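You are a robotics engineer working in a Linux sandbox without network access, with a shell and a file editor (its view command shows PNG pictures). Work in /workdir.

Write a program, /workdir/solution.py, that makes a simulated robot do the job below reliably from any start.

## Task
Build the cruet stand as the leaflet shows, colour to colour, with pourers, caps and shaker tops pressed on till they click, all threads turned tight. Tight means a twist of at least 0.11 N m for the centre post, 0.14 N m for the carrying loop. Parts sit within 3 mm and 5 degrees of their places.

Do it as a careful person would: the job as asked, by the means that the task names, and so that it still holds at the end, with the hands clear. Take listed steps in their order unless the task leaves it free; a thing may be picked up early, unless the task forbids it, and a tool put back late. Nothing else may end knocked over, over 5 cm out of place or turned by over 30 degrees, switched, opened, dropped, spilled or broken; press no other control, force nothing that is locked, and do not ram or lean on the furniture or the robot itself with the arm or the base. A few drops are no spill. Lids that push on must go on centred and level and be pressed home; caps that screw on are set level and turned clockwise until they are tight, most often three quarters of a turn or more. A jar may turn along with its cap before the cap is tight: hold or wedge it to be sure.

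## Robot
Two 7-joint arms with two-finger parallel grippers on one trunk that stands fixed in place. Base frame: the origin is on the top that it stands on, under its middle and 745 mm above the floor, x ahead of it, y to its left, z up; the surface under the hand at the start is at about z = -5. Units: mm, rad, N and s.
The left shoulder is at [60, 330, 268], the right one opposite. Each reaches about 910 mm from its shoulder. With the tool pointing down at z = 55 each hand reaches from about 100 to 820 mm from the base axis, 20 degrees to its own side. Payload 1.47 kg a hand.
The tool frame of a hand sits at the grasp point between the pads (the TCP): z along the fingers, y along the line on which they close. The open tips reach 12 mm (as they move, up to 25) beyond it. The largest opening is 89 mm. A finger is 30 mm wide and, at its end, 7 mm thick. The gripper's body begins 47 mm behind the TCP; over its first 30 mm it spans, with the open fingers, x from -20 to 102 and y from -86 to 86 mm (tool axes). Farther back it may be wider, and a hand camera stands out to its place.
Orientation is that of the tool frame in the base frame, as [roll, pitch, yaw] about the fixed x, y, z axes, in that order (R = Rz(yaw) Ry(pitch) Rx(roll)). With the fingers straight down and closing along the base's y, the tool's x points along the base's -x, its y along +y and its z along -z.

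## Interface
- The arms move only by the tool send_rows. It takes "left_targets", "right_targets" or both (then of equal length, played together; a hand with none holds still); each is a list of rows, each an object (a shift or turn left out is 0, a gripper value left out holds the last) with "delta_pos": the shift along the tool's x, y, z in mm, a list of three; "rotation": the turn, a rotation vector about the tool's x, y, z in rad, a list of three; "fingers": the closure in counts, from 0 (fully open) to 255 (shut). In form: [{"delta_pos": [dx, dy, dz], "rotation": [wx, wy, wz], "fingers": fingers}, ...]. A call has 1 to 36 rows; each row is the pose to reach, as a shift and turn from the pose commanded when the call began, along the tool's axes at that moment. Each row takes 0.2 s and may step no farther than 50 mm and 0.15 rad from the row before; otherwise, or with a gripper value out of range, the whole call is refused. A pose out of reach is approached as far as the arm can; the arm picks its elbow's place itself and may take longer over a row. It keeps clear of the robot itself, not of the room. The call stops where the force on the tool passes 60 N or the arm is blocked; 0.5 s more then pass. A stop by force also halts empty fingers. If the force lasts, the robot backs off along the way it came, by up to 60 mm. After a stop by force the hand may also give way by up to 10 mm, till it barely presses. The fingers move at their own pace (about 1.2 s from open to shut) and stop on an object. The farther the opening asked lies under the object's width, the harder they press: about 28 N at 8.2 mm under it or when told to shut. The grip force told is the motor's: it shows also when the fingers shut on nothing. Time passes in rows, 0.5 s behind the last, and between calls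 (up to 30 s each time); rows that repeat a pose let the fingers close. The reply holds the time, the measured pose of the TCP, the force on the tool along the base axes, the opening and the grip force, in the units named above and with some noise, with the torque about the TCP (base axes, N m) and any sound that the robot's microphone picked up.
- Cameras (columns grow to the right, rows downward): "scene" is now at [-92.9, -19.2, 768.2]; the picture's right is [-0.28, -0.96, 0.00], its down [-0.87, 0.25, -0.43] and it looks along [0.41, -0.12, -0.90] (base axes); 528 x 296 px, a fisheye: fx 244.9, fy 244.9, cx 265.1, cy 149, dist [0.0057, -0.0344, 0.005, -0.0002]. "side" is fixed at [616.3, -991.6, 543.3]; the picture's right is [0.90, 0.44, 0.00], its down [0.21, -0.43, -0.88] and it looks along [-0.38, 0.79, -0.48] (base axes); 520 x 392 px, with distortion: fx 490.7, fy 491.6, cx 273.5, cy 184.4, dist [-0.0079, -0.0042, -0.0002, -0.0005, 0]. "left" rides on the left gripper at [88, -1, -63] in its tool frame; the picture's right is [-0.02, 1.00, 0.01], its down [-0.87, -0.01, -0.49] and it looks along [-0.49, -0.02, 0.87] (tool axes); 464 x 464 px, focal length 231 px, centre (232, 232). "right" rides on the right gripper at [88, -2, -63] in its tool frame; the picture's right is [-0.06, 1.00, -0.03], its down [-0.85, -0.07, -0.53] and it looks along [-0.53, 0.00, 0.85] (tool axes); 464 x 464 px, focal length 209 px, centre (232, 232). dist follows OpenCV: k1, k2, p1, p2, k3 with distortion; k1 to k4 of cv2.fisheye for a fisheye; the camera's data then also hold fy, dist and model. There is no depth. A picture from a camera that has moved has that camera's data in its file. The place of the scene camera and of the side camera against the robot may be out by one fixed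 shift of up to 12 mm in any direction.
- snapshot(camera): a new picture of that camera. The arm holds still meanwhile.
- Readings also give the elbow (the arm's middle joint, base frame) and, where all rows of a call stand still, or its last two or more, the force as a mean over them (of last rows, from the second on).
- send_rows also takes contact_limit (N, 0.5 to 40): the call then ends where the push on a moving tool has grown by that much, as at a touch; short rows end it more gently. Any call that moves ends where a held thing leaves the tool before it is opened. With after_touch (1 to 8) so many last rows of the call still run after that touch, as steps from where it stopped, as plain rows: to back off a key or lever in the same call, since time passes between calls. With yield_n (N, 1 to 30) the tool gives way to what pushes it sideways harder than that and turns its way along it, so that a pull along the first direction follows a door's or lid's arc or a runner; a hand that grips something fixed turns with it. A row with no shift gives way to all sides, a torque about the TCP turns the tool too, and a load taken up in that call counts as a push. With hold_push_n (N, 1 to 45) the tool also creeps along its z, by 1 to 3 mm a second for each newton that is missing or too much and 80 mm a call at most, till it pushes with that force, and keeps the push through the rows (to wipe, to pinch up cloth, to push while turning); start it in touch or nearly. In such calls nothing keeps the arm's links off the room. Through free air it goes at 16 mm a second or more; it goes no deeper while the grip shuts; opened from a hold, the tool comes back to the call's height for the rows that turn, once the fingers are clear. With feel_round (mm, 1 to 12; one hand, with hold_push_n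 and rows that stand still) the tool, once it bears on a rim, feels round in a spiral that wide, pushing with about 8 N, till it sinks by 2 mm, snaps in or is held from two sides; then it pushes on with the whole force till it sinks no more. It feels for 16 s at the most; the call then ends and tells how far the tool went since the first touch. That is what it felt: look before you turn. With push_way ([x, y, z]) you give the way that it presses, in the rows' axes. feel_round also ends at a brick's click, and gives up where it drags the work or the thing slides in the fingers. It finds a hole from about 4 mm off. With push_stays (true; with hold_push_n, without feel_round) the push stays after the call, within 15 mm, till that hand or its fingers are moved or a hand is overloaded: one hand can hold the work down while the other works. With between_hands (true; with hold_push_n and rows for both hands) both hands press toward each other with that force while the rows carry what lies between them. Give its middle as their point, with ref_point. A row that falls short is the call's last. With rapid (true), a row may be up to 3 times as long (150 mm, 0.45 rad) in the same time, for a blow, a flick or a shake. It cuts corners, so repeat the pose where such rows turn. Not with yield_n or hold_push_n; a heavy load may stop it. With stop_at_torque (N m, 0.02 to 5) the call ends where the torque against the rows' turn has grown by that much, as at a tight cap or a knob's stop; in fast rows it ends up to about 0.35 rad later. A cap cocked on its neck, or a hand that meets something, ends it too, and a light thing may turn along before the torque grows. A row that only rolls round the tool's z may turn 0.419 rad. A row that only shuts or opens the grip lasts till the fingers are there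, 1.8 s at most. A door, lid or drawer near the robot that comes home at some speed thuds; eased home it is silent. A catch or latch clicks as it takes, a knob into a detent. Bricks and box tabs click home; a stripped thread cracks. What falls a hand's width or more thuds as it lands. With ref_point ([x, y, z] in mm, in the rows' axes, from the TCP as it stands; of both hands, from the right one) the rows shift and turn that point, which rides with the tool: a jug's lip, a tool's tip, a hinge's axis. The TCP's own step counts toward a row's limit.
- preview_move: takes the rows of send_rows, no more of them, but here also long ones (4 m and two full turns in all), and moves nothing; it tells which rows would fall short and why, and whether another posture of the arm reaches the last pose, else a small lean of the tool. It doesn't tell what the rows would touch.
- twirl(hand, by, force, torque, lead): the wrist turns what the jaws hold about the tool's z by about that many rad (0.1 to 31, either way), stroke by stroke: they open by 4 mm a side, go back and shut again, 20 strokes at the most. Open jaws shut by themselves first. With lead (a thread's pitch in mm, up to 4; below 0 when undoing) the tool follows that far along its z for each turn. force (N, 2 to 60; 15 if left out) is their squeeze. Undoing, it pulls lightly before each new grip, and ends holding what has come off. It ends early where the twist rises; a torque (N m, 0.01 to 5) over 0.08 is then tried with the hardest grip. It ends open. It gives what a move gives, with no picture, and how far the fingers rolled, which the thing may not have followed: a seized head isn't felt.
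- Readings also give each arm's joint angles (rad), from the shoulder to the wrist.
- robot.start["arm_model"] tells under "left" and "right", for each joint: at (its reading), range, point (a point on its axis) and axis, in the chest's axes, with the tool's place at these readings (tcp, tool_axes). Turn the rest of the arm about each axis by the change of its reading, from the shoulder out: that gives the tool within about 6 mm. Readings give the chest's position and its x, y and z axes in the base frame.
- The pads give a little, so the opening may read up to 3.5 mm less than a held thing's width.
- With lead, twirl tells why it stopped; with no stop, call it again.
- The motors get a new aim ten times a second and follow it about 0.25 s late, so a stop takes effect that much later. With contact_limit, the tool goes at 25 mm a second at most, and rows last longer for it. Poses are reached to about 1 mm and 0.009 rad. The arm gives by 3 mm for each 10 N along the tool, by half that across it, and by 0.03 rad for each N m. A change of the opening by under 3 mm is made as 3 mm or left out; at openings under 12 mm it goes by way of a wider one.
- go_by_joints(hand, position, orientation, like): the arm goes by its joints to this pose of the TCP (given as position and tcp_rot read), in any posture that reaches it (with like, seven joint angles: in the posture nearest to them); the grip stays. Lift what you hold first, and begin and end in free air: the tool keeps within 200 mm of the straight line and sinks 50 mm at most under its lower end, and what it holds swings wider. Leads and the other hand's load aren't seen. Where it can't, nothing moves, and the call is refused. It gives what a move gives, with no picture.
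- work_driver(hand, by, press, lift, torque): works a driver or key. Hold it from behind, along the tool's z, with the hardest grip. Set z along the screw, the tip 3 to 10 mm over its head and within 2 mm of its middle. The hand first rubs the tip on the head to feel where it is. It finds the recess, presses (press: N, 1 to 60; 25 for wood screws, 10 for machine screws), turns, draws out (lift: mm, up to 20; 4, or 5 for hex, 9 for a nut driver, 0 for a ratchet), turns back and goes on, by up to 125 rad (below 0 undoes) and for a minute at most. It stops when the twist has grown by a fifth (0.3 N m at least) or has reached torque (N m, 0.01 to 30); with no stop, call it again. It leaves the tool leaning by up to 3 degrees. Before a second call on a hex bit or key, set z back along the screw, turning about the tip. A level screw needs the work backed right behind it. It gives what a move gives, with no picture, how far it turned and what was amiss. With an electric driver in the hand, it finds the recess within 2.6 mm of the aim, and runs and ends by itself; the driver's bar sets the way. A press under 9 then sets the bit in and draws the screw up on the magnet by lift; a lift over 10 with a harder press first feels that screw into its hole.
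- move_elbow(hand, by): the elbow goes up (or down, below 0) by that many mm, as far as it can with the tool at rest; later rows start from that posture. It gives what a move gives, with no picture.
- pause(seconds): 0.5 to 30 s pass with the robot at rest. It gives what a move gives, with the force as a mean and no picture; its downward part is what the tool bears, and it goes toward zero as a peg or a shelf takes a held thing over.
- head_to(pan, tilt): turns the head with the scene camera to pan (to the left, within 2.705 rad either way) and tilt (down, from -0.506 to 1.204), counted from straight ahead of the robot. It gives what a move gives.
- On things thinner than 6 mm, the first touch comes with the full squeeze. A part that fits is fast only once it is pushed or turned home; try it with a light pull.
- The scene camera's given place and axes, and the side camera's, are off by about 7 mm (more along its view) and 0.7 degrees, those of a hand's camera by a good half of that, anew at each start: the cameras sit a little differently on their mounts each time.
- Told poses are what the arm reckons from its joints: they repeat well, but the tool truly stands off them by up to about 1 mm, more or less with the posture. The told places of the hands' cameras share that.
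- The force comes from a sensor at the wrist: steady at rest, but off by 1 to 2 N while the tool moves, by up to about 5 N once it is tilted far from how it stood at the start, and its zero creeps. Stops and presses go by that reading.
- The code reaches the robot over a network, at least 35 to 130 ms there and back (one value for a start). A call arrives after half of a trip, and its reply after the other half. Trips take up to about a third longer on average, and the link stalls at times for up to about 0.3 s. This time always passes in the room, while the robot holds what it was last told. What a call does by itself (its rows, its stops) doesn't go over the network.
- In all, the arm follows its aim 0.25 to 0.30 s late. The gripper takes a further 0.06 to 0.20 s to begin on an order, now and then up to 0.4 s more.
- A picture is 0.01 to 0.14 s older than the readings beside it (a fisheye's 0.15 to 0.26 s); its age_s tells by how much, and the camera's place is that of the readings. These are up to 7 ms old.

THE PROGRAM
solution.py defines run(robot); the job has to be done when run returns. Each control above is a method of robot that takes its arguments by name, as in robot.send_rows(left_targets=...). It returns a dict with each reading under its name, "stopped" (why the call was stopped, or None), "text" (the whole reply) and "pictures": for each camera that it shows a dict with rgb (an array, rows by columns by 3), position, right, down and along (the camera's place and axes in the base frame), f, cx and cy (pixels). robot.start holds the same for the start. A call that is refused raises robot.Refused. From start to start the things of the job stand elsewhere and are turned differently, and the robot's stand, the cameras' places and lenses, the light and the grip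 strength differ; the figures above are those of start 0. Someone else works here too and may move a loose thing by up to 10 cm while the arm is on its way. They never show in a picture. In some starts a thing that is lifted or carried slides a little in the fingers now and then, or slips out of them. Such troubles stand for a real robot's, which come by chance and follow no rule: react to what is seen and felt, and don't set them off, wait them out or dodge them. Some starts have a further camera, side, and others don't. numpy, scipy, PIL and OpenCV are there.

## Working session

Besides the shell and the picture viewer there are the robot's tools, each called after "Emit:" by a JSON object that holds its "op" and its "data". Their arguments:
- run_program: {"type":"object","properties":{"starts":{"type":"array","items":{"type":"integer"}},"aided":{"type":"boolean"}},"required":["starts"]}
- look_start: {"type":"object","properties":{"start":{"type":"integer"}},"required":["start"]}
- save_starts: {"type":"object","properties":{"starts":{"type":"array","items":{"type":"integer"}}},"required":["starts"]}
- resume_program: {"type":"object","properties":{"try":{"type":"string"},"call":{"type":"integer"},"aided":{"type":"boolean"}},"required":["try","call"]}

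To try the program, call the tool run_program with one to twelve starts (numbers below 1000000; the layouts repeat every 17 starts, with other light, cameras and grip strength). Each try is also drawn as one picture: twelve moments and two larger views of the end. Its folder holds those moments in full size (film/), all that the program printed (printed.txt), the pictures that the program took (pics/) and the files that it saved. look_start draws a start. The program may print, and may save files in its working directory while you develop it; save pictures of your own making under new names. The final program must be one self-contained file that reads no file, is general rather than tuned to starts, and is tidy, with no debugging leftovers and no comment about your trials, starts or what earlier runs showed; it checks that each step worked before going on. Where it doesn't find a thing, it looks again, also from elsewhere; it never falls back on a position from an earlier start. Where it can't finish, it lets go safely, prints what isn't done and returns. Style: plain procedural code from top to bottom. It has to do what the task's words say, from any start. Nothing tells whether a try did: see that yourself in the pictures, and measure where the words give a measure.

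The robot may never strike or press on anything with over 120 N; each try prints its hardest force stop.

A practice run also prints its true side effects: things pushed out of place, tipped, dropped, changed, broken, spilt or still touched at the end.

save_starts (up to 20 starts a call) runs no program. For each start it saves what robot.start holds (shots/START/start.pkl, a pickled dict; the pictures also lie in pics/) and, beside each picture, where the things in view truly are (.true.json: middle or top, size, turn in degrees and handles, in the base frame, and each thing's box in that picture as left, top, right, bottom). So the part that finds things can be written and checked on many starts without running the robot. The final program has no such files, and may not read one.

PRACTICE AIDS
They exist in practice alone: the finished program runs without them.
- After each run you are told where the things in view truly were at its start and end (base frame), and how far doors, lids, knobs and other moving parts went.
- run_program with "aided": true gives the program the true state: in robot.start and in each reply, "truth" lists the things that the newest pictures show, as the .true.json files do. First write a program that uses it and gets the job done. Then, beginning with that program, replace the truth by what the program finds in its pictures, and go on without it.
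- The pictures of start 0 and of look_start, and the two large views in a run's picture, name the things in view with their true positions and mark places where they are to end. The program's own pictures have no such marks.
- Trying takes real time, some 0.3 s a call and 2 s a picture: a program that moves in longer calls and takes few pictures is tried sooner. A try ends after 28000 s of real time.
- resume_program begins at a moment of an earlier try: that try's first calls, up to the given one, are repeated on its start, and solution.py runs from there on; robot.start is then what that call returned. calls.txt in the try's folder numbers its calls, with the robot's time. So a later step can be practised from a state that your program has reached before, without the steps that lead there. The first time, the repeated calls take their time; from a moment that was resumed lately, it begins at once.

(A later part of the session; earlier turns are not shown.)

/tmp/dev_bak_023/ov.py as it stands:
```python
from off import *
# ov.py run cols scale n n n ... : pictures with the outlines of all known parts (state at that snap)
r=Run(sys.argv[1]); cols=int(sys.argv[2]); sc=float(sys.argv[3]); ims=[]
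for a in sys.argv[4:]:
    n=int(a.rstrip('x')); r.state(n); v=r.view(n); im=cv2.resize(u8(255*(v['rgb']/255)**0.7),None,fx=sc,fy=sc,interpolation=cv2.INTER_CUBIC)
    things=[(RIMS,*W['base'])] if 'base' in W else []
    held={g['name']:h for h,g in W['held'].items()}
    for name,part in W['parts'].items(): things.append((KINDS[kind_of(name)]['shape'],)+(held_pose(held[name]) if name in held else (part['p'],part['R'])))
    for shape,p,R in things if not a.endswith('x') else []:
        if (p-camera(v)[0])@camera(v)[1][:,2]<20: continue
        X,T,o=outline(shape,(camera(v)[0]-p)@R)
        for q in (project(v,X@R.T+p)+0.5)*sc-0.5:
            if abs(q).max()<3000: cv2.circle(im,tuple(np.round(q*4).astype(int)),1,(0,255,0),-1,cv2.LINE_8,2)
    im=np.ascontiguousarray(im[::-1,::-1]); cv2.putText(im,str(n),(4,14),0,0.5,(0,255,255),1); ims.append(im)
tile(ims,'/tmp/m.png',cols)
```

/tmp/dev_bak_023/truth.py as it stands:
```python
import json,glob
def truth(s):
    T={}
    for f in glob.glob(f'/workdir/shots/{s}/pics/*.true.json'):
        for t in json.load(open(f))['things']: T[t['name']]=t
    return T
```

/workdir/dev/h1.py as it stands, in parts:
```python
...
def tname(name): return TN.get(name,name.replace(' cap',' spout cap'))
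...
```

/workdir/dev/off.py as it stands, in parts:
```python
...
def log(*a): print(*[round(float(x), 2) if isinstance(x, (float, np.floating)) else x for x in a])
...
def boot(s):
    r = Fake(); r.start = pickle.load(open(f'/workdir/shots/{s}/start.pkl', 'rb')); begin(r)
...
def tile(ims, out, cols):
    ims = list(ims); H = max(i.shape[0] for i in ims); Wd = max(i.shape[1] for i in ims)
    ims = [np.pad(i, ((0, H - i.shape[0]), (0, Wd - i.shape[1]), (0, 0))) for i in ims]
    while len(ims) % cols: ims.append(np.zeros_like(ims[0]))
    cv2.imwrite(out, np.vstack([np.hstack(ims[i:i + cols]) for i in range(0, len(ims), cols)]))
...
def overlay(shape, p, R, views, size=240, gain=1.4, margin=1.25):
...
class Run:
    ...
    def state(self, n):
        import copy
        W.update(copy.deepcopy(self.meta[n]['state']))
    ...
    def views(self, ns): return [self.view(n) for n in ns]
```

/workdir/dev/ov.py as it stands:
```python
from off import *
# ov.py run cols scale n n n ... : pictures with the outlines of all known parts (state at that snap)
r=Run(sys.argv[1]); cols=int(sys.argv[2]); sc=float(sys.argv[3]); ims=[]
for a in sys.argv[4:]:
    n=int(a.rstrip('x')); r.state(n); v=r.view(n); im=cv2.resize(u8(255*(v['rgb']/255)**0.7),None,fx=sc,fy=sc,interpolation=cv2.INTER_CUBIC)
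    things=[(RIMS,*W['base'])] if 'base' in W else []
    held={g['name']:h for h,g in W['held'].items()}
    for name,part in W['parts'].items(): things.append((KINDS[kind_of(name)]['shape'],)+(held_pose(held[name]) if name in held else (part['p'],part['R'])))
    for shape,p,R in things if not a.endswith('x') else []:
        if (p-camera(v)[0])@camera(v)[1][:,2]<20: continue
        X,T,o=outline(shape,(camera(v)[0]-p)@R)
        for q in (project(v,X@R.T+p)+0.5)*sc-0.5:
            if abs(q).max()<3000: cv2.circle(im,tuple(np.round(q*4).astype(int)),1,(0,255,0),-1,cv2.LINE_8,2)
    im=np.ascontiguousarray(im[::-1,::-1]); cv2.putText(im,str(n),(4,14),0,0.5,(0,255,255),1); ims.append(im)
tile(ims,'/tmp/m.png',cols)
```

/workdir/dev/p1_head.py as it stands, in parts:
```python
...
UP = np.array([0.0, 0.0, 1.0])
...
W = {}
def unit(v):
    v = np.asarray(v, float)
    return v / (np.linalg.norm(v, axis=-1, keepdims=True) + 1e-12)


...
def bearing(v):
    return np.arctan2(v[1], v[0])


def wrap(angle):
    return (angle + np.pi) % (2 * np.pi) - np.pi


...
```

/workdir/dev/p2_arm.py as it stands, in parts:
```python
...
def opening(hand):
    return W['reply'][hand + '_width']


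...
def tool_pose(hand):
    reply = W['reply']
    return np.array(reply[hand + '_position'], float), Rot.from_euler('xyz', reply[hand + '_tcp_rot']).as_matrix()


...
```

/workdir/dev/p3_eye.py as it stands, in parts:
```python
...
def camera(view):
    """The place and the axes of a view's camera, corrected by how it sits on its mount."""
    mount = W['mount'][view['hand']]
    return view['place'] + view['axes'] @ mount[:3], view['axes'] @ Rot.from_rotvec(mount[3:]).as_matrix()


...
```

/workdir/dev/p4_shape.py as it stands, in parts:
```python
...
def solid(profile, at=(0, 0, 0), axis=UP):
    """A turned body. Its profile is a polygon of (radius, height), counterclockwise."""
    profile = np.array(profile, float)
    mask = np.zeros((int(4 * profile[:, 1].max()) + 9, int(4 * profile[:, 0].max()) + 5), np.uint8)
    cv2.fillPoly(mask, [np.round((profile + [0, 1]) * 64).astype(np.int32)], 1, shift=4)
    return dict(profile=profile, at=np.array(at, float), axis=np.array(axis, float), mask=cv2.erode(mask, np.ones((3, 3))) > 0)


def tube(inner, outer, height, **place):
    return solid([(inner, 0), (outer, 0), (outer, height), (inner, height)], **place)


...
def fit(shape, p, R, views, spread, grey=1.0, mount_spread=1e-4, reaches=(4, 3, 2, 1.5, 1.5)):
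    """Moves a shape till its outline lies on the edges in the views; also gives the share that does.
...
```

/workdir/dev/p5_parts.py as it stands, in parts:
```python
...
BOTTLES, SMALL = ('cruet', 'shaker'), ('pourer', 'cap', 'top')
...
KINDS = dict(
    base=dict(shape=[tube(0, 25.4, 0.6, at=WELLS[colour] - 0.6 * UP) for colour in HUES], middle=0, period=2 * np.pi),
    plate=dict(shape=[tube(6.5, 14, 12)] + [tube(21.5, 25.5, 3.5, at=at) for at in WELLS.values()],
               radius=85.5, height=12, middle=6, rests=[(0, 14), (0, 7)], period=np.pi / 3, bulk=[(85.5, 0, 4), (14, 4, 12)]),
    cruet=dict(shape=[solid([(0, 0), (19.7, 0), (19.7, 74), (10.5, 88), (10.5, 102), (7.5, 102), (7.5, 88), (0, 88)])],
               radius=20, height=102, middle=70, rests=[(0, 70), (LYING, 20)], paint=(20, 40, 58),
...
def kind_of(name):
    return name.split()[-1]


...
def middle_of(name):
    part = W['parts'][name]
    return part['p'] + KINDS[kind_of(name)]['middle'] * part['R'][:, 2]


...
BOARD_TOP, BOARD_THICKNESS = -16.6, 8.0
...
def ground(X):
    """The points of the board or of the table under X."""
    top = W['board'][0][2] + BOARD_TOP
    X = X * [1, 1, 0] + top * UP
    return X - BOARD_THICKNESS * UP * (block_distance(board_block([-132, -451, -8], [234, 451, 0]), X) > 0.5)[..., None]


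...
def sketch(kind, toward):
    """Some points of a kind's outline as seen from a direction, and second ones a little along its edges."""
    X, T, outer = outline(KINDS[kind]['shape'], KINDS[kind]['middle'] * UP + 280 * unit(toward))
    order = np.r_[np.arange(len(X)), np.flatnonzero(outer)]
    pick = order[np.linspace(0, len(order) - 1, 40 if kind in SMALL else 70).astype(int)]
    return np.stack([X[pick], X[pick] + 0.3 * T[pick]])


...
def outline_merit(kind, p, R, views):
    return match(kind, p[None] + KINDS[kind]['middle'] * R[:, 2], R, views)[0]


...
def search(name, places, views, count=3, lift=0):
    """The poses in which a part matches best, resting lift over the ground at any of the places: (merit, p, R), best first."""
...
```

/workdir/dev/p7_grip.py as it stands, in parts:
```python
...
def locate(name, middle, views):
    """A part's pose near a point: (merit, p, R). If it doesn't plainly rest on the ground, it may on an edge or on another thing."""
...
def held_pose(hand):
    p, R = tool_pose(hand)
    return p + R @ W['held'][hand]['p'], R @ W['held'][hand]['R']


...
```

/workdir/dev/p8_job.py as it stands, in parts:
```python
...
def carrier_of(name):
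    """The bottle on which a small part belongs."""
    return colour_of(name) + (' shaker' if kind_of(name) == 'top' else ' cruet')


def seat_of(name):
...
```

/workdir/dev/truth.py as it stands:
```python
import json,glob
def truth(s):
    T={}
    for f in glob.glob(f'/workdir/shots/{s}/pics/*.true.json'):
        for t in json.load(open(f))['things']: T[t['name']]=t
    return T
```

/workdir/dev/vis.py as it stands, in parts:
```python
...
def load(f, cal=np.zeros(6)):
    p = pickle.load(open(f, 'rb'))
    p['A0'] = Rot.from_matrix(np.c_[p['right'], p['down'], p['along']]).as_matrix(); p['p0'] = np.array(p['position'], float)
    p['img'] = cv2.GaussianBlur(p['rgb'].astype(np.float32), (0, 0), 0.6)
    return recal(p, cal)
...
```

View /tmp/m.png

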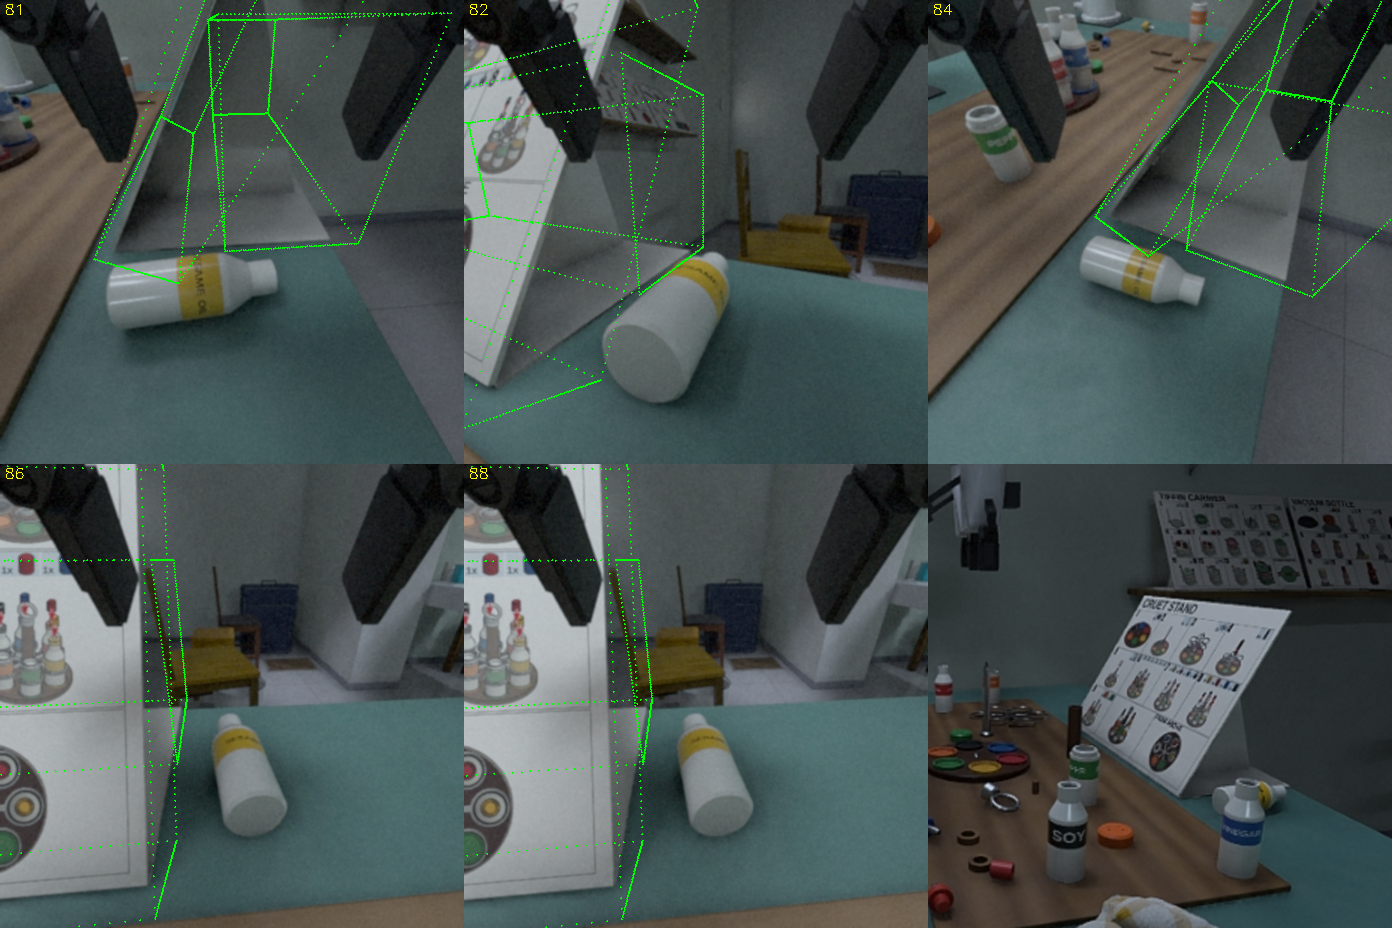

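```bash
cd /workdir/dev && cat > /tmp/a.py <<'E'
import sys; sys.path.insert(0,'/workdir/dev')
from off import *
r=Run('025_start44'); r.state(88)
p,R=W['board']
def ray(n,u,v):
    view=r.view(n); eye,ax=camera(view); px=np.array([463-u,463-v]); d=ax@np.r_[(px-view['centre'])/view['f'],1]; return (eye-p)@R, unit(d@R)
def onz(n,u,v,z):
    e,d=ray(n,u,v); return e+d*(z-e[2])/d[2]
T=BOARD_TOP-8
print(onz(81,297,192,T+3),onz(81,330,240,T+2),onz(81,117,250,T+2),onz(82,494-464,386,T+2),onz(86,148,884-464,T+2), onz(82,628-464,240,T+3))
def ony(n,u,v,y):
    e,d=ray(n,u,v); return e+d*(y-e[1])/d[1]
print(ony(82,600-464,130,-115), ony(81,205,0,-199), ony(81,160,125,-199), ony(82,615-464,0,-199))
E
python /tmp/a.py; cat t3.py; cat r1.py
```

```text
[ 438.55 -117.92  -21.6 ] [ 445.29 -201.72  -22.6 ] [ 257.17 -198.61  -22.6 ] [ 255.12 -198.81  -22.6 ] [ 254.33 -200.09  -22.6 ] [ 447.23 -116.23  -21.6 ]
[ 420.67 -115.    101.48] [ 344.16 -199.    138.91] [ 312.01 -199.     80.38] [ 356.68 -199.    163.45]
from off import *
import off
off.log=lambda *a: None
def mount(name): W['parts'][name]=dict(p=seat_of(name),R=W['base'][1]); W['mounted'].append(name)
for d in sys.argv[1:]:
    r=Run(d); n=next(i for i in range(1,len(r.meta)) if len(r.meta[i]['state']['parts'])); r.state(n); W['unseen']=[]; W['mounted']=[]; choose_parks(W['base'][0][1]); out=[]; t0=time.time()
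    for h in HANDS: W['reply'][h+'_joint angles']=W['park'][h]
    for name in PARTS:
        kind=kind_of(name); rise=SEATS[kind][1]; goals = upright_goals(seat_of(name), np.pi / 3 if name == 'plate' else np.pi / 12, W['base'][1])
        for flip in range(1+(kind=='cap')):
            if flip: P=W['parts'][name]; W['parts'][name]=dict(p=P['p']+23*P['R'][:,2],R=P['R']*[1,-1,-1])
            f=nearer_hand(middle_of(name)); hands=(f,other_hand(f))
            plan=plan_grip(name,hands,goals,rise); s=f"{plan['cost']:.0f}"
            if plan['cost']>10:
                sg=spare_goals(name,goals,rise); p2=plan_grip(name,hands,sg,30,(0,0.4,-0.4,np.pi/2,-np.pi/2) if kind in SMALL else (0,.4,-.4)) if sg else {}
                s=f"\n   {name} {middle_of(name).round()} {plan.get('note')} -> {p2.get('note')}\n"
            out.append(s)
        mount(name)
    print(d,int(time.time()-t0),' '.join(out).replace('\n \n','\n'))
from off import *
import re
for d in sorted(glob.glob('/workdir/runs/%s_*'%sys.argv[1])):
    r=Run(d); n=1; seen=set()
    for l in open(d+'/log.txt'):
        m=re.search(r'snap (\d+)',l)
        if m: n=int(m[1])
        m=re.search(r'refused (\w+) \[(.*?)\] \[(.*?)\]',l)
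        if m:
            hand=m[1]; q=np.array(m[2].split(),float); q0=np.array(m[3].split(),float); key=(hand,tuple(np.round(q0,0)),tuple(np.round(q/1.5,0)))
            if key in seen: continue
            seen.add(key); r.state(n); way=np.linspace(q0,q,21); tcp,axes,*piv=forward(hand,way)
            bulge=np.linalg.norm(tcp-np.linspace(tcp[0],tcp[-1],21),axis=1).max(); sink=min(tcp[0,2],tcp[-1,2])-tcp[:,2].min()
            o=other_hand(hand); t2,a2,*p2=forward(o,W['park'][o])
            def chain(t,a,p): 
                P=np.vstack([p[0]*[1,1,0],p[1],p[3],p[5],t-247*a[:,2],t]); return np.vstack([np.linspace(P[i],P[i+1],10,endpoint=False) for i in range(5)]+[t,t+a@[90,0,-80]])
            B=chain(t2[0],a2[0],p2[0][0]); D=np.array([np.linalg.norm(chain(tcp[i],axes[i],piv[0][i])[:,None]-B,axis=2) for i in range(21)])
            A=np.array([chain(tcp[i],axes[i],piv[0][i]) for i in range(21)]); M=np.hypot(A[...,0]+20,A[...,1]); S=np.linalg.norm(A[:,30:,None]-A[:,None,:15],axis=3)
            print(r.s,hand[0],q,'held' if W['held'] else '-',tcp[-1].round(),'b%.0f s%.0f'%(bulge,sink),'oth %.0f'%D.min(),np.array(np.unravel_index(D.argmin(),D.shape)),'mast %.0f'%M.min(),'self %.0f'%S.min(),'foot %.0f'%foot_gaps(hand,tcp,axes).min())
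```

```bash
cd /workdir/dev && python r1.py 025; cat h1.py; python h1.py 025 | grep "loop\|cap"; python ov.py 025_start44 3 1 46 47 48 
```

```text
42 r [-0.6  -0.74 -0.    2.81 -2.08 -0.45 -1.14] - [ 398. -375.  258.] b33 s0 oth 571 [20 20 19] mast 246 self 199 foot 129
44 l [ 0.26 -1.3   1.19  2.84 -2.39 -0.71 -2.6 ] - [170. 131. 126.] b15 s0 oth 428 [ 9 30 16] mast 121 self 171 foot 59
44 r [-0.3  -0.55  0.3   2.47 -1.92 -0.63 -0.85] - [ 432. -137.  343.] b23 s0 oth 398 [ 0 51 50] mast 283 self 268 foot 214
46 l [-0.01 -0.56  1.03  2.79 -2.63 -0.72  1.07] - [135. 181.  84.] b22 s0 oth 424 [ 0 50 10] mast 145 self 167 foot 11
46 l [ 0.26 -0.79  1.07  2.84 -2.58 -0.69  0.79] - [125. 168.  88.] b39 s0 oth 404 [10 30 14] mast 151 self 162 foot 14
from off import *
import re
# true in-hand offset (tool frame) at each in-hand snap
def tname(name): return TN.get(name,name.replace(' cap',' spout cap'))
if __name__=='__main__':
  for d in sorted(glob.glob('/workdir/runs/%s*'%sys.argv[1])):
    r=Run(d); s=''
    for n in range(1,len(r.meta)):
        st=r.meta[n]['state']
        if st['held']:
            r.state(n); hand=list(W['held'])[0]; name=W['held'][hand]['name']; t={t['name']:t for t in r.meta[n]['truth']}.get(tname(name))
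            if t:
                p,R=held_pose(hand); e=(np.array(t['centre'])-p-KINDS[kind_of(name)]['height']/2*R[:,2])@tool_pose(hand)[1]; dt=t.get('tilt',0)-np.degrees(np.arccos(R[2,2].clip(-1,1)))
                if np.linalg.norm(e)>2.5 or abs(dt)>4: s+=' | %d %s %s %.0f'%(n,name,e.round().astype(int),dt)
    print(r.s,s)
42  | 49 loop [-4  0  0] 2
44  | 47 loop [-2 -1  0] 4 | 60 loop [-3 -1 -1] 2
```

View /tmp/m.png

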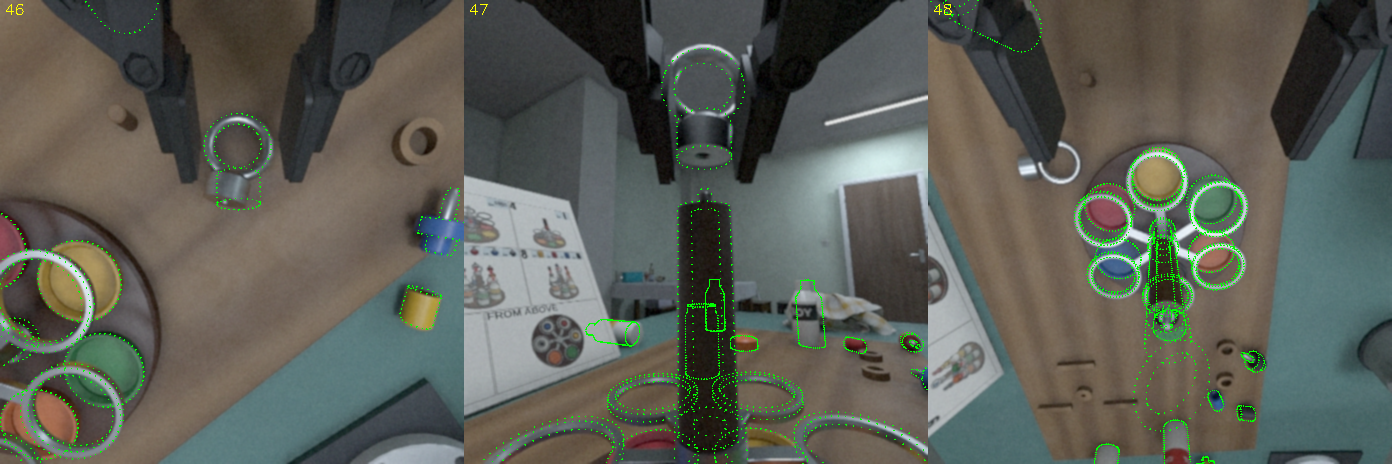

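```bash
cd /workdir/dev && cat > h2.py <<'E'
from off import *
from h1 import tname
import re
# h2.py RUNS kind: true height and offset of the part's foot at each poke
for d in sorted(sum([glob.glob('/workdir/runs/%s*'%a) for a in sys.argv[2:]],[])):
    if not os.path.exists(d+'/views.pkl'): continue
    r=Run(d); L=open(d+'/log.txt').read().split('\n'); n=0; cur=None
    for i,l in enumerate(L):
        m=re.search(r'   snap (\d+)',l)
        if m: n=int(m[1])
        if 'in hand' in l:
            cur=None
            if sys.argv[1] not in l: continue
            r.state(n); hand=list(W['held'])[0]; name=W['held'][hand]['name']; T={t['name']:t for t in r.meta[n]['truth'] or []}; t=T.get(tname(name))
            if not t: continue
            p,R=held_pose(hand); e=np.array(t['centre'])-p-KINDS[kind_of(name)]['height']/2*R[:,2]; Rt=tool_pose(hand)[1]; ac=unit(Rt[:,1]*[1,1,0]); F=np.c_[np.cross(ac,UP),ac,UP]
            host=T.get('centre post' if name=='loop' else tname(carrier_of(name)) if kind_of(name) in SMALL else '')
            he=(np.array(host['centre'])-seat_of(name))@F if host else np.full(3,np.nan)
            print('\n',d[-11:],n,name,'H',l.split()[-2],'e',(e@F).round(1),'tilt',t.get('tilt'),'host',he[:2].round(1),'w',opening(hand),'lean %.0f'%np.degrees(np.arccos(-Rt[2,2])),end=' '); cur=1
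        if cur and '] poke' in l: print('p',l.split()[5],end=' ')
        if cur and 'heard' in l: print('*'+re.search(r'heard: (\w+)',l)[1],end=' ')
        if cur and 'press touch' in l: print('PRESS',end=' ')
        if cur and 'INSPECT' in l: print('I',re.search(r' (-?\d\.\d+) \[',l)[1],end=' '); cur=None
E
python h2.py loop 023 025; python - <<'E'
import sys; sys.path.insert(0,'/workdir/dev')
from off import *
r=Run('025_start44')
for n in (44,45,46,47): print([t for t in r.meta[n]['truth'] if 'loop' in t['name']])
E
python ov.py 025_start44 2 1.4 44 45
```

```text
 023_start35 50 loop H 0.41 e [ 1.5  1.2 -0.1] tilt 104 host [-0.1 -0.6] w 26.0 lean 37 
 023_start35 63 loop H 0.24 e [3.9 1.8 0.8] tilt 101 host [-0.6  0.1] w 26.4 lean 52 
 023_start35 64 loop H 0.18 e [-1.1  2.3  3. ] tilt 6 host [-0.6  0.2] w 26.4 lean 52 p 5.4 I 0.31 
 023_start38 57 loop H 0.26 e [ 2.2 -0.3 -0.1] tilt 103 host [0.1 1. ] w 26.0 lean 36 
 023_start38 58 loop H 0.31 e [-0.8 -1.5  1.5] tilt 3 host [-0.5  0.9] w 26.0 lean 68 p 4.67 I 0.45 
 023_start39 56 loop H 0.31 e [ 1.8 -0.7  0.4] tilt 103 host [-0.4 -0.4] w 26.0 lean 37 
 023_start39 57 loop H 0.32 e [-0.6 -1.   1.5] tilt 3 host [-0.5  0.3] w 26.0 lean 68 p 5.92 I 0.47 
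 023_start40 53 loop H 0.35 e [ 3.1 -0.7 -0.7] tilt 104 host [-0.2  0.8] w 26.0 lean 41 
 023_start40 54 loop H 0.36 e [-0.7 -0.8  2.4] tilt 4 host [0.2 0.9] w 26.0 lean 60 p 5.03 I 0.25 
 023_start43 50 loop H 0.16 e [2.9 1.5 0.7] tilt 104 host [-0.1 -0.1] w 26.4 lean 46 
 023_start43 51 loop H 0.2 e [-0.8  1.4  2.4] tilt 4 host [-0.1  0.1] w 26.4 lean 60 p 4.75 I 0.45 
 025_start41 57 loop H -0.5 e [-0.8  1.4  1.8] tilt 3 host [-0.2 -0.4] w 25.6 lean 68 p 6.5 I 0.51 
 025_start42 49 loop H -3.5 e [ 1.3 -0.3  3.7] tilt 2 host [-0.6 -0.5] w 25.6 lean 68 p 4.12 I 0.42 
 025_start44 47 loop H -1.5 e [ 0.6 -1.3  2.4] tilt 4 host [ 0.1 -0.1] w 26.0 lean 68 p 7.03 I 0.11 
 025_start44 60 loop H 0.5 e [ 0.8 -1.1  2.5] tilt 2 host [-0.8  0.1] w 26.0 lean 60 p 6.16 I 0.39 
 025_start46 59 loop H 0.0 e [-1.8  0.4  0.9] tilt 2 host [ 0.2 -0.7] w 25.6 lean 76 p 9.25 p 9.55 p 7.55 I 0.4 [{'name': 'carrying loop', 'centre': [348.0, -375.0, 12.0], 'size': [45.0, 26.0, 57.0], 'yaw': 39.0, 'tilt': 104, 'foot_top_z': [-7.0, 31.0]}]
[{'name': 'carrying loop', 'centre': [348.0, -375.0, 12.0], 'size': [45.0, 26.0, 57.0], 'yaw': 39.0, 'tilt': 104, 'foot_top_z': [-7.0, 31.0]}]
[{'name': 'carrying loop', 'centre': [348.0, -375.0, 12.0], 'size': [45.0, 26.0, 57.0], 'yaw': 39.0, 'tilt': 104, 'foot_top_z': [-7.0, 31.0]}]
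[{'name': 'carrying loop', 'centre': [340.0, -196.0, 205.0], 'size': [45.0, 26.0, 57.0], 'yaw': 41.0, 'tilt': 4, 'foot_top_z': [175.0, 235.0]}]
```

View /tmp/m.png

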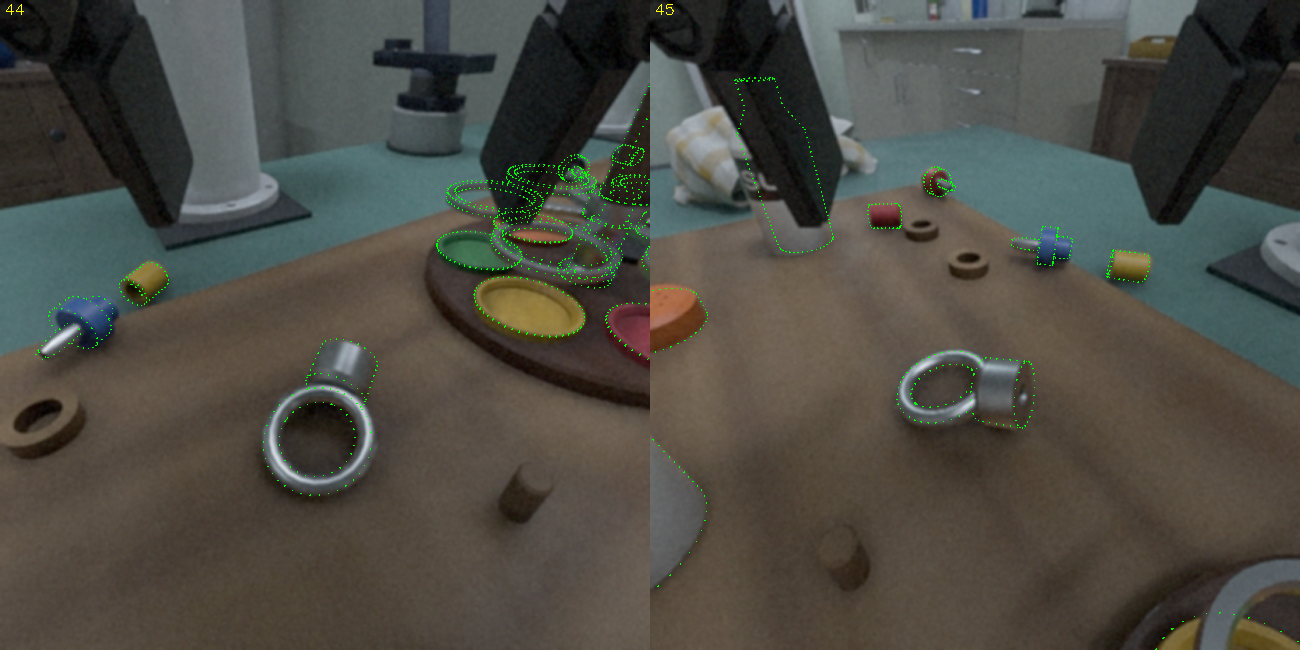

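```bash
cd /workdir/dev && cat ds.py; cat > /tmp/a.py <<'E'
import sys; sys.path.insert(0,'/workdir/dev')
from off import *
import off, re, copy
off.log=lambda *a: None
D=[]
for d in sorted(glob.glob('/workdir/runs/02[135]_*')):
    r=Run(d)
    for l in open(d+'/log.txt'):
        if 'measured loop' in l:
            ns=eval(l[l.rindex('['):]); sc=float(l.split()[5])
            if sc<0.35: continue
            r.state(ns[-1]); t=[t for t in r.meta[ns[-1]]['truth'] if 'loop' in t['name']]
            if not t: continue
            V=r.views(ns); s,p,R=locate('loop',middle_of('loop'),V)
            D.append((d[-11:],V,p,R,t[0],copy.deepcopy(W['mount']),W['board'],middle_of('loop'))); break
pickle.dump(D,open('/tmp/loops.pkl','wb'))
for d,V,p,R,t,m,b,mid in D:
    print(d,(p+28.5*R[:,2]-t['centre'])@R,'yaw %.0f'%np.degrees(wrap(2*(bearing(R[:,2])+np.pi/2-np.radians(t['yaw'])))/2),'tilt %.0f'%np.degrees(np.arccos(R[2,2])),t['tilt'],'roll %.0f'%np.degrees(np.arcsin(R[2,1])), (p-ground(p))[2].round(1))
E
python /tmp/a.py
```

```text
from off import *
import re
def measured(pattern, kinds=None):
    for d in sorted(glob.glob('/workdir/runs/%s_*'%pattern)):
        r=Run(d)
        for l in open(d+'/log.txt'):
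            m=re.search(r'measured ([a-z ]+) ([\d.-]+) ([\d.-]+) ([\d.-]+) \[(.*?)\] \[(.*?)\] \[(.*?)\] \[(.*?)\]',l)
            if m and (kinds is None or kind_of(m[1]) in kinds):
                name=m[1]; p=np.array(m[5].split(),float); a=unit(np.array(m[6].split(),float)); ns=eval(m[8]+',')
                T={t['name']:t for n in ns for t in (r.meta[n]['truth'] or [])}
                t=T.get(TN.get(name,name.replace(' cap',' spout cap').replace(' top',' shaker top')))
                r.state(ns[-1]); R=turn(UP,bearing(a))@turn([0,1,0],np.arccos(a[2]))
                yield r,name,p,R,r.views(ns),t,float(m[3])Traceback (most recent call last):
  File "/tmp/a.py", line 18, in <module>
    print(d,(p+28.5*R[:,2]-t['centre'])@R,'yaw %.0f'%np.degrees(wrap(2*(bearing(R[:,2])+np.pi/2-np.radians(t['yaw'])))/2),'tilt %.0f'%np.degrees(np.arccos(R[2,2])),t['tilt'],'roll %.0f'%np.degrees(np.arcsin(R[2,1])), (p-ground(p))[2].round(1))
                                                                                                                                                                                                                            ~~~~~~^^^
  File "p5_parts.py", line 87, in ground
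    top = W['board'][0][2] + BOARD_TOP
          ~^^^^^^^^^
KeyError: 'board'
```

```bash
cd /workdir/dev && cat > /tmp/b.py <<'E'
import sys; sys.path.insert(0,'/workdir/dev')
from off import *
import off
D=pickle.load(open('/tmp/loops.pkl','rb')); boot(0)
def shape(hr,hh,RR,wr,zc): return [tube(0,hr,hh), solid([(RR+wr*np.cos(a),wr+wr*np.sin(a)) for a in np.arange(8)*np.pi/4],at=(-wr,0,zc),axis=(1,0,0))]
def show(P):
    for (d,V,_,_,t,m,b,mid),(p,R) in zip(D,P):
        W['board']=b
        print(d,(p+28.5*R[:,2]-t['centre'])@R,'yaw %.0f'%np.degrees(wrap(2*(bearing(R[:,2])+np.pi/2-np.radians(t['yaw'])))/2),'tilt %.0f'%np.degrees(np.arccos(R[2,2])),t['tilt'],'roll %.0f'%np.degrees(np.arcsin(R[2,1])), (p-ground(p))[2].round(1))
show([(x[2],x[3]) for x in D])
def ev(x,P):
    S=shape(*x); KINDS['loop']['shape']=S; sketch.cache_clear(); tot=0; Q=[]; sh=0
    for (d,V,_,_,t,m,b,mid),(p,R) in zip(D,P):
        W['mount']={k:v.copy() for k,v in m.items()}; W['board']=b
        p,R,s=fit(S,p,R,V,[8,8,4,.2,.2,.3],reaches=(3,2,1.5)); Q.append((p,R)); tot+=outline_merit('loop',p,R,V); sh+=s
    return tot/len(D),sh/len(D),Q
x=np.array([12.5,17,17,3,36.5]); P=[(x[2],x[3]) for x in D]; best,sh,P=ev(x,P); print(best,sh)
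for it in range(3):
    for i,st in ((4,1),(1,1),(0,.4),(2,.4),(3,.25)):
        for sg in (-1,1):
            y=x.copy(); y[i]+=sg*st; 
            if i==1: y[4]+=sg*st
            s,sh,Q=ev(y,P)
            if s>best: best,x,P=s,y,Q; print(x,s,sh,flush=True); break
show(P)
E
timeout 560 python /tmp/b.py
```

```text
021_start18 [ 0.3  -0.23 -0.31] yaw -2 tilt 104 104 roll 3 15.7
021_start19 [-0.06  1.61 -1.27] yaw 0 tilt 107 104 roll -5 17.5
021_start21 [-0.89  0.76 -2.9 ] yaw 2 tilt 102 104 roll -4 16.1
021_start22 [ 0.09 -0.26 -1.45] yaw -0 tilt 99 104 roll -1 12.5
021_start24 [ 2.27 -0.19  1.2 ] yaw 1 tilt 105 104 roll 3 14.4
021_start25 [ 0.85 -0.81 -2.43] yaw 10 tilt 106 104 roll 8 16.7
021_start27 [-1.91 -0.86 -1.8 ] yaw 13 tilt 106 104 roll 2 18.8
021_start28 [-0.36 -0.98 -0.28] yaw -0 tilt 105 104 roll 2 16.1
021_start29 [-0.19 -0.38 -0.91] yaw -0 tilt 104 104 roll -5 15.7
021_start33 [-2.74 -1.85 -2.4 ] yaw 17 tilt 111 104 roll 9 20.9
023_start35 [-0.17 -1.14 -0.12] yaw -3 tilt 104 104 roll 4 16.4
023_start38 [ 0.4  -1.69 -1.46] yaw 11 tilt 104 104 roll -4 15.7
023_start39 [ 0.57 -0.12 -0.69] yaw -2 tilt 105 104 roll 1 15.6
023_start40 [-0.25  0.6  -0.18] yaw 1 tilt 104 104 roll -1 16.2
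023_start43 [ 0.81  0.38 -0.25] yaw 0 tilt 106 104 roll 5 16.3
025_start41 [ 2.   -0.47  1.04] yaw -1 tilt 106 104 roll -4 14.9
025_start42 [-1.01 -1.94 -2.23] yaw 9 tilt 106 103 roll 1 17.7
025_start44 [-0.99 -1.36 -1.71] yaw 15 tilt 106 104 roll 1 18.3
025_start46 [ 0.31  0.38 -0.23] yaw -1 tilt 105 104 roll -5 16.0
0.4917681282121055 0.3197748539626161
[12.5 17.  17.   3.  35.5] 0.4962664269952249 0.3284353956327623
[12.5 16.  17.   3.  34.5] 0.5108904198555375 0.3452666419854958
[12.5 16.  17.4  3.  34.5] 0.5297252792762631 0.35014426727604625
[12.5  16.   17.4   2.75 34.5 ] 0.5356483228768034 0.3651339001138047
[12.5  16.   17.4   2.75 35.5 ] 0.5494049632107504 0.3520059074201292
[12.5  15.   17.4   2.75 34.5 ] 0.5689253897399358 0.3644360403683738
[12.5  15.   17.8   2.75 34.5 ] 0.573929408412996 0.37135800867041313
[12.5 15.  17.8  2.5 34.5] 0.5802624706146654 0.3762499060352013
[12.5 15.  17.8  2.5 35.5] 0.5814152398600246 0.3708203138126732
[12.5 14.  17.8  2.5 34.5] 0.5911769502238783 0.386378773855168
[12.9 14.  17.8  2.5 34.5] 0.5955654780316726 0.3959801951486531
[12.9  14.   17.8   2.25 34.5 ] 0.5971939174740768 0.4024156493571937
021_start18 [-0.48  0.66 -0.18] yaw 0 tilt 103 104 roll 1 15.7
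021_start19 [0.59 1.21 0.35] yaw 2 tilt 103 104 roll -2 14.5
021_start21 [-0.1   0.43 -0.81] yaw 0 tilt 103 104 roll -2 15.5
021_start22 [-0.32  1.   -0.08] yaw 1 tilt 104 104 roll -4 15.2
021_start24 [1.34 0.13 0.8 ] yaw 0 tilt 103 104 roll 2 14.7
021_start25 [-0.73 -0.8  -0.44] yaw 5 tilt 100 104 roll 2 14.7
021_start27 [-1.66 -0.89  0.43] yaw 12 tilt 102 104 roll 4 15.8
021_start28 [-0.8  -0.72 -0.32] yaw 0 tilt 103 104 roll 0 15.5
021_start29 [-0.5  -0.3  -0.67] yaw 0 tilt 102 104 roll -5 15.0
021_start33 [-2.45 -1.97 -0.26] yaw 19 tilt 103 104 roll 5 15.9
023_start35 [ 0.   -0.34  0.17] yaw -1 tilt 103 104 roll 0 15.5
023_start38 [-1.15 -0.31  0.45] yaw 0 tilt 101 104 roll 2 15.3
023_start39 [ 0.03  0.28 -0.64] yaw -1 tilt 103 104 roll 0 15.1
023_start40 [-0.84  0.88 -0.06] yaw 2 tilt 103 104 roll -1 15.9
023_start43 [-0.52 -0.34 -0.36] yaw -1 tilt 103 104 roll 0 15.9
025_start41 [ 2.52 -0.47  1.15] yaw -1 tilt 107 104 roll 3 14.9
025_start42 [-1.85 -2.16 -0.02] yaw 9 tilt 103 103 roll -3 16.7
025_start44 [-1.99 -1.15  0.2 ] yaw 17 tilt 105 104 roll 3 18.2
025_start46 [-0.14  0.34  0.2 ] yaw 1 tilt 103 104 roll -2 15.2
```

```bash
cd /workdir/dev && cat > /tmp/b.py <<'E'
import sys; sys.path.insert(0,'/workdir/dev')
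from off import *
import off
D=pickle.load(open('/tmp/loops.pkl','rb')); boot(0)
def shape(hr,hh,RR,wr,zc): return [tube(0,hr,hh), solid([(RR+wr*np.cos(a),wr+wr*np.sin(a)) for a in np.arange(8)*np.pi/4],at=(-wr,0,zc),axis=(1,0,0))]
KINDS['loop']['shape']=shape(13,14,18,2.4,34.5); KINDS['loop']['rests'][0]=(1.81,11.2); ims=[]
for d,V,_,_,t,m,b,mid in D:
    W['mount']=m; W['board']=b; s,p,R=locate('loop',mid,V)
    print(d,round(s,2),(p+28.5*R[:,2]-t['centre'])@R,'yaw %.0f'%np.degrees(wrap(2*(bearing(R[:,2])+np.pi/2-np.radians(t['yaw'])))/2),'tilt %.0f'%np.degrees(np.arccos(R[2,2])),t['tilt'],'roll %.0f'%np.degrees(np.arcsin(R[2,1])), (p-ground(p))[2].round(1))
    if d[-2:] in ('44','33','42','27','46','41'): ims+=overlay(KINDS['loop']['shape'],p,R,V,300)
tile(ims,'/tmp/m.png',4)
E
timeout 560 python /tmp/b.py
```

```text
021_start18 0.52 [-0.21  0.57 -0.04] yaw -0 tilt 103 104 roll 0 15.6
021_start19 0.69 [0.84 1.05 0.47] yaw 1 tilt 103 104 roll -0 14.4
021_start21 0.67 [-0.14  0.43 -0.72] yaw 0 tilt 103 104 roll 0 15.3
021_start22 0.52 [-0.29  0.69 -0.23] yaw 0 tilt 104 104 roll -4 15.3
021_start24 0.6 [1.72 0.38 0.93] yaw 1 tilt 103 104 roll 1 14.4
021_start25 0.58 [-0.35 -0.19 -0.68] yaw -3 tilt 101 104 roll -1 14.9
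021_start27 0.66 [-0.45 -0.25 -0.11] yaw -1 tilt 103 104 roll 2 15.3
021_start28 0.54 [-0.56 -0.66 -0.22] yaw 0 tilt 103 104 roll -0 15.4
021_start29 0.56 [-0.2  -0.47 -0.76] yaw -0 tilt 103 104 roll -3 15.0
021_start33 0.6 [-2.17 -1.92 -0.36] yaw 19 tilt 102 104 roll 4 15.4
023_start35 0.61 [ 0.35 -0.21  0.37] yaw -1 tilt 103 104 roll -1 15.4
023_start38 0.62 [-0.8  -0.43  0.4 ] yaw -1 tilt 100 104 roll 3 14.5
023_start39 0.6 [ 0.2   0.29 -0.5 ] yaw -1 tilt 103 104 roll 0 15.1
023_start40 0.68 [-0.62  0.71 -0.08] yaw 1 tilt 102 104 roll 1 15.7
023_start43 0.62 [-0.21 -0.14 -0.09] yaw -1 tilt 102 104 roll -1 15.4
025_start41 0.57 [0.71 0.15 1.08] yaw 0 tilt 103 104 roll 0 14.8
025_start42 0.55 [-1.4  -1.66  0.  ] yaw 5 tilt 102 103 roll -5 16.0
025_start44 0.59 [-0.89  0.12  0.48] yaw 0 tilt 101 104 roll 1 15.1
025_start46 0.63 [-0.02  0.17  0.32] yaw 0 tilt 102 104 roll -1 15.0
```

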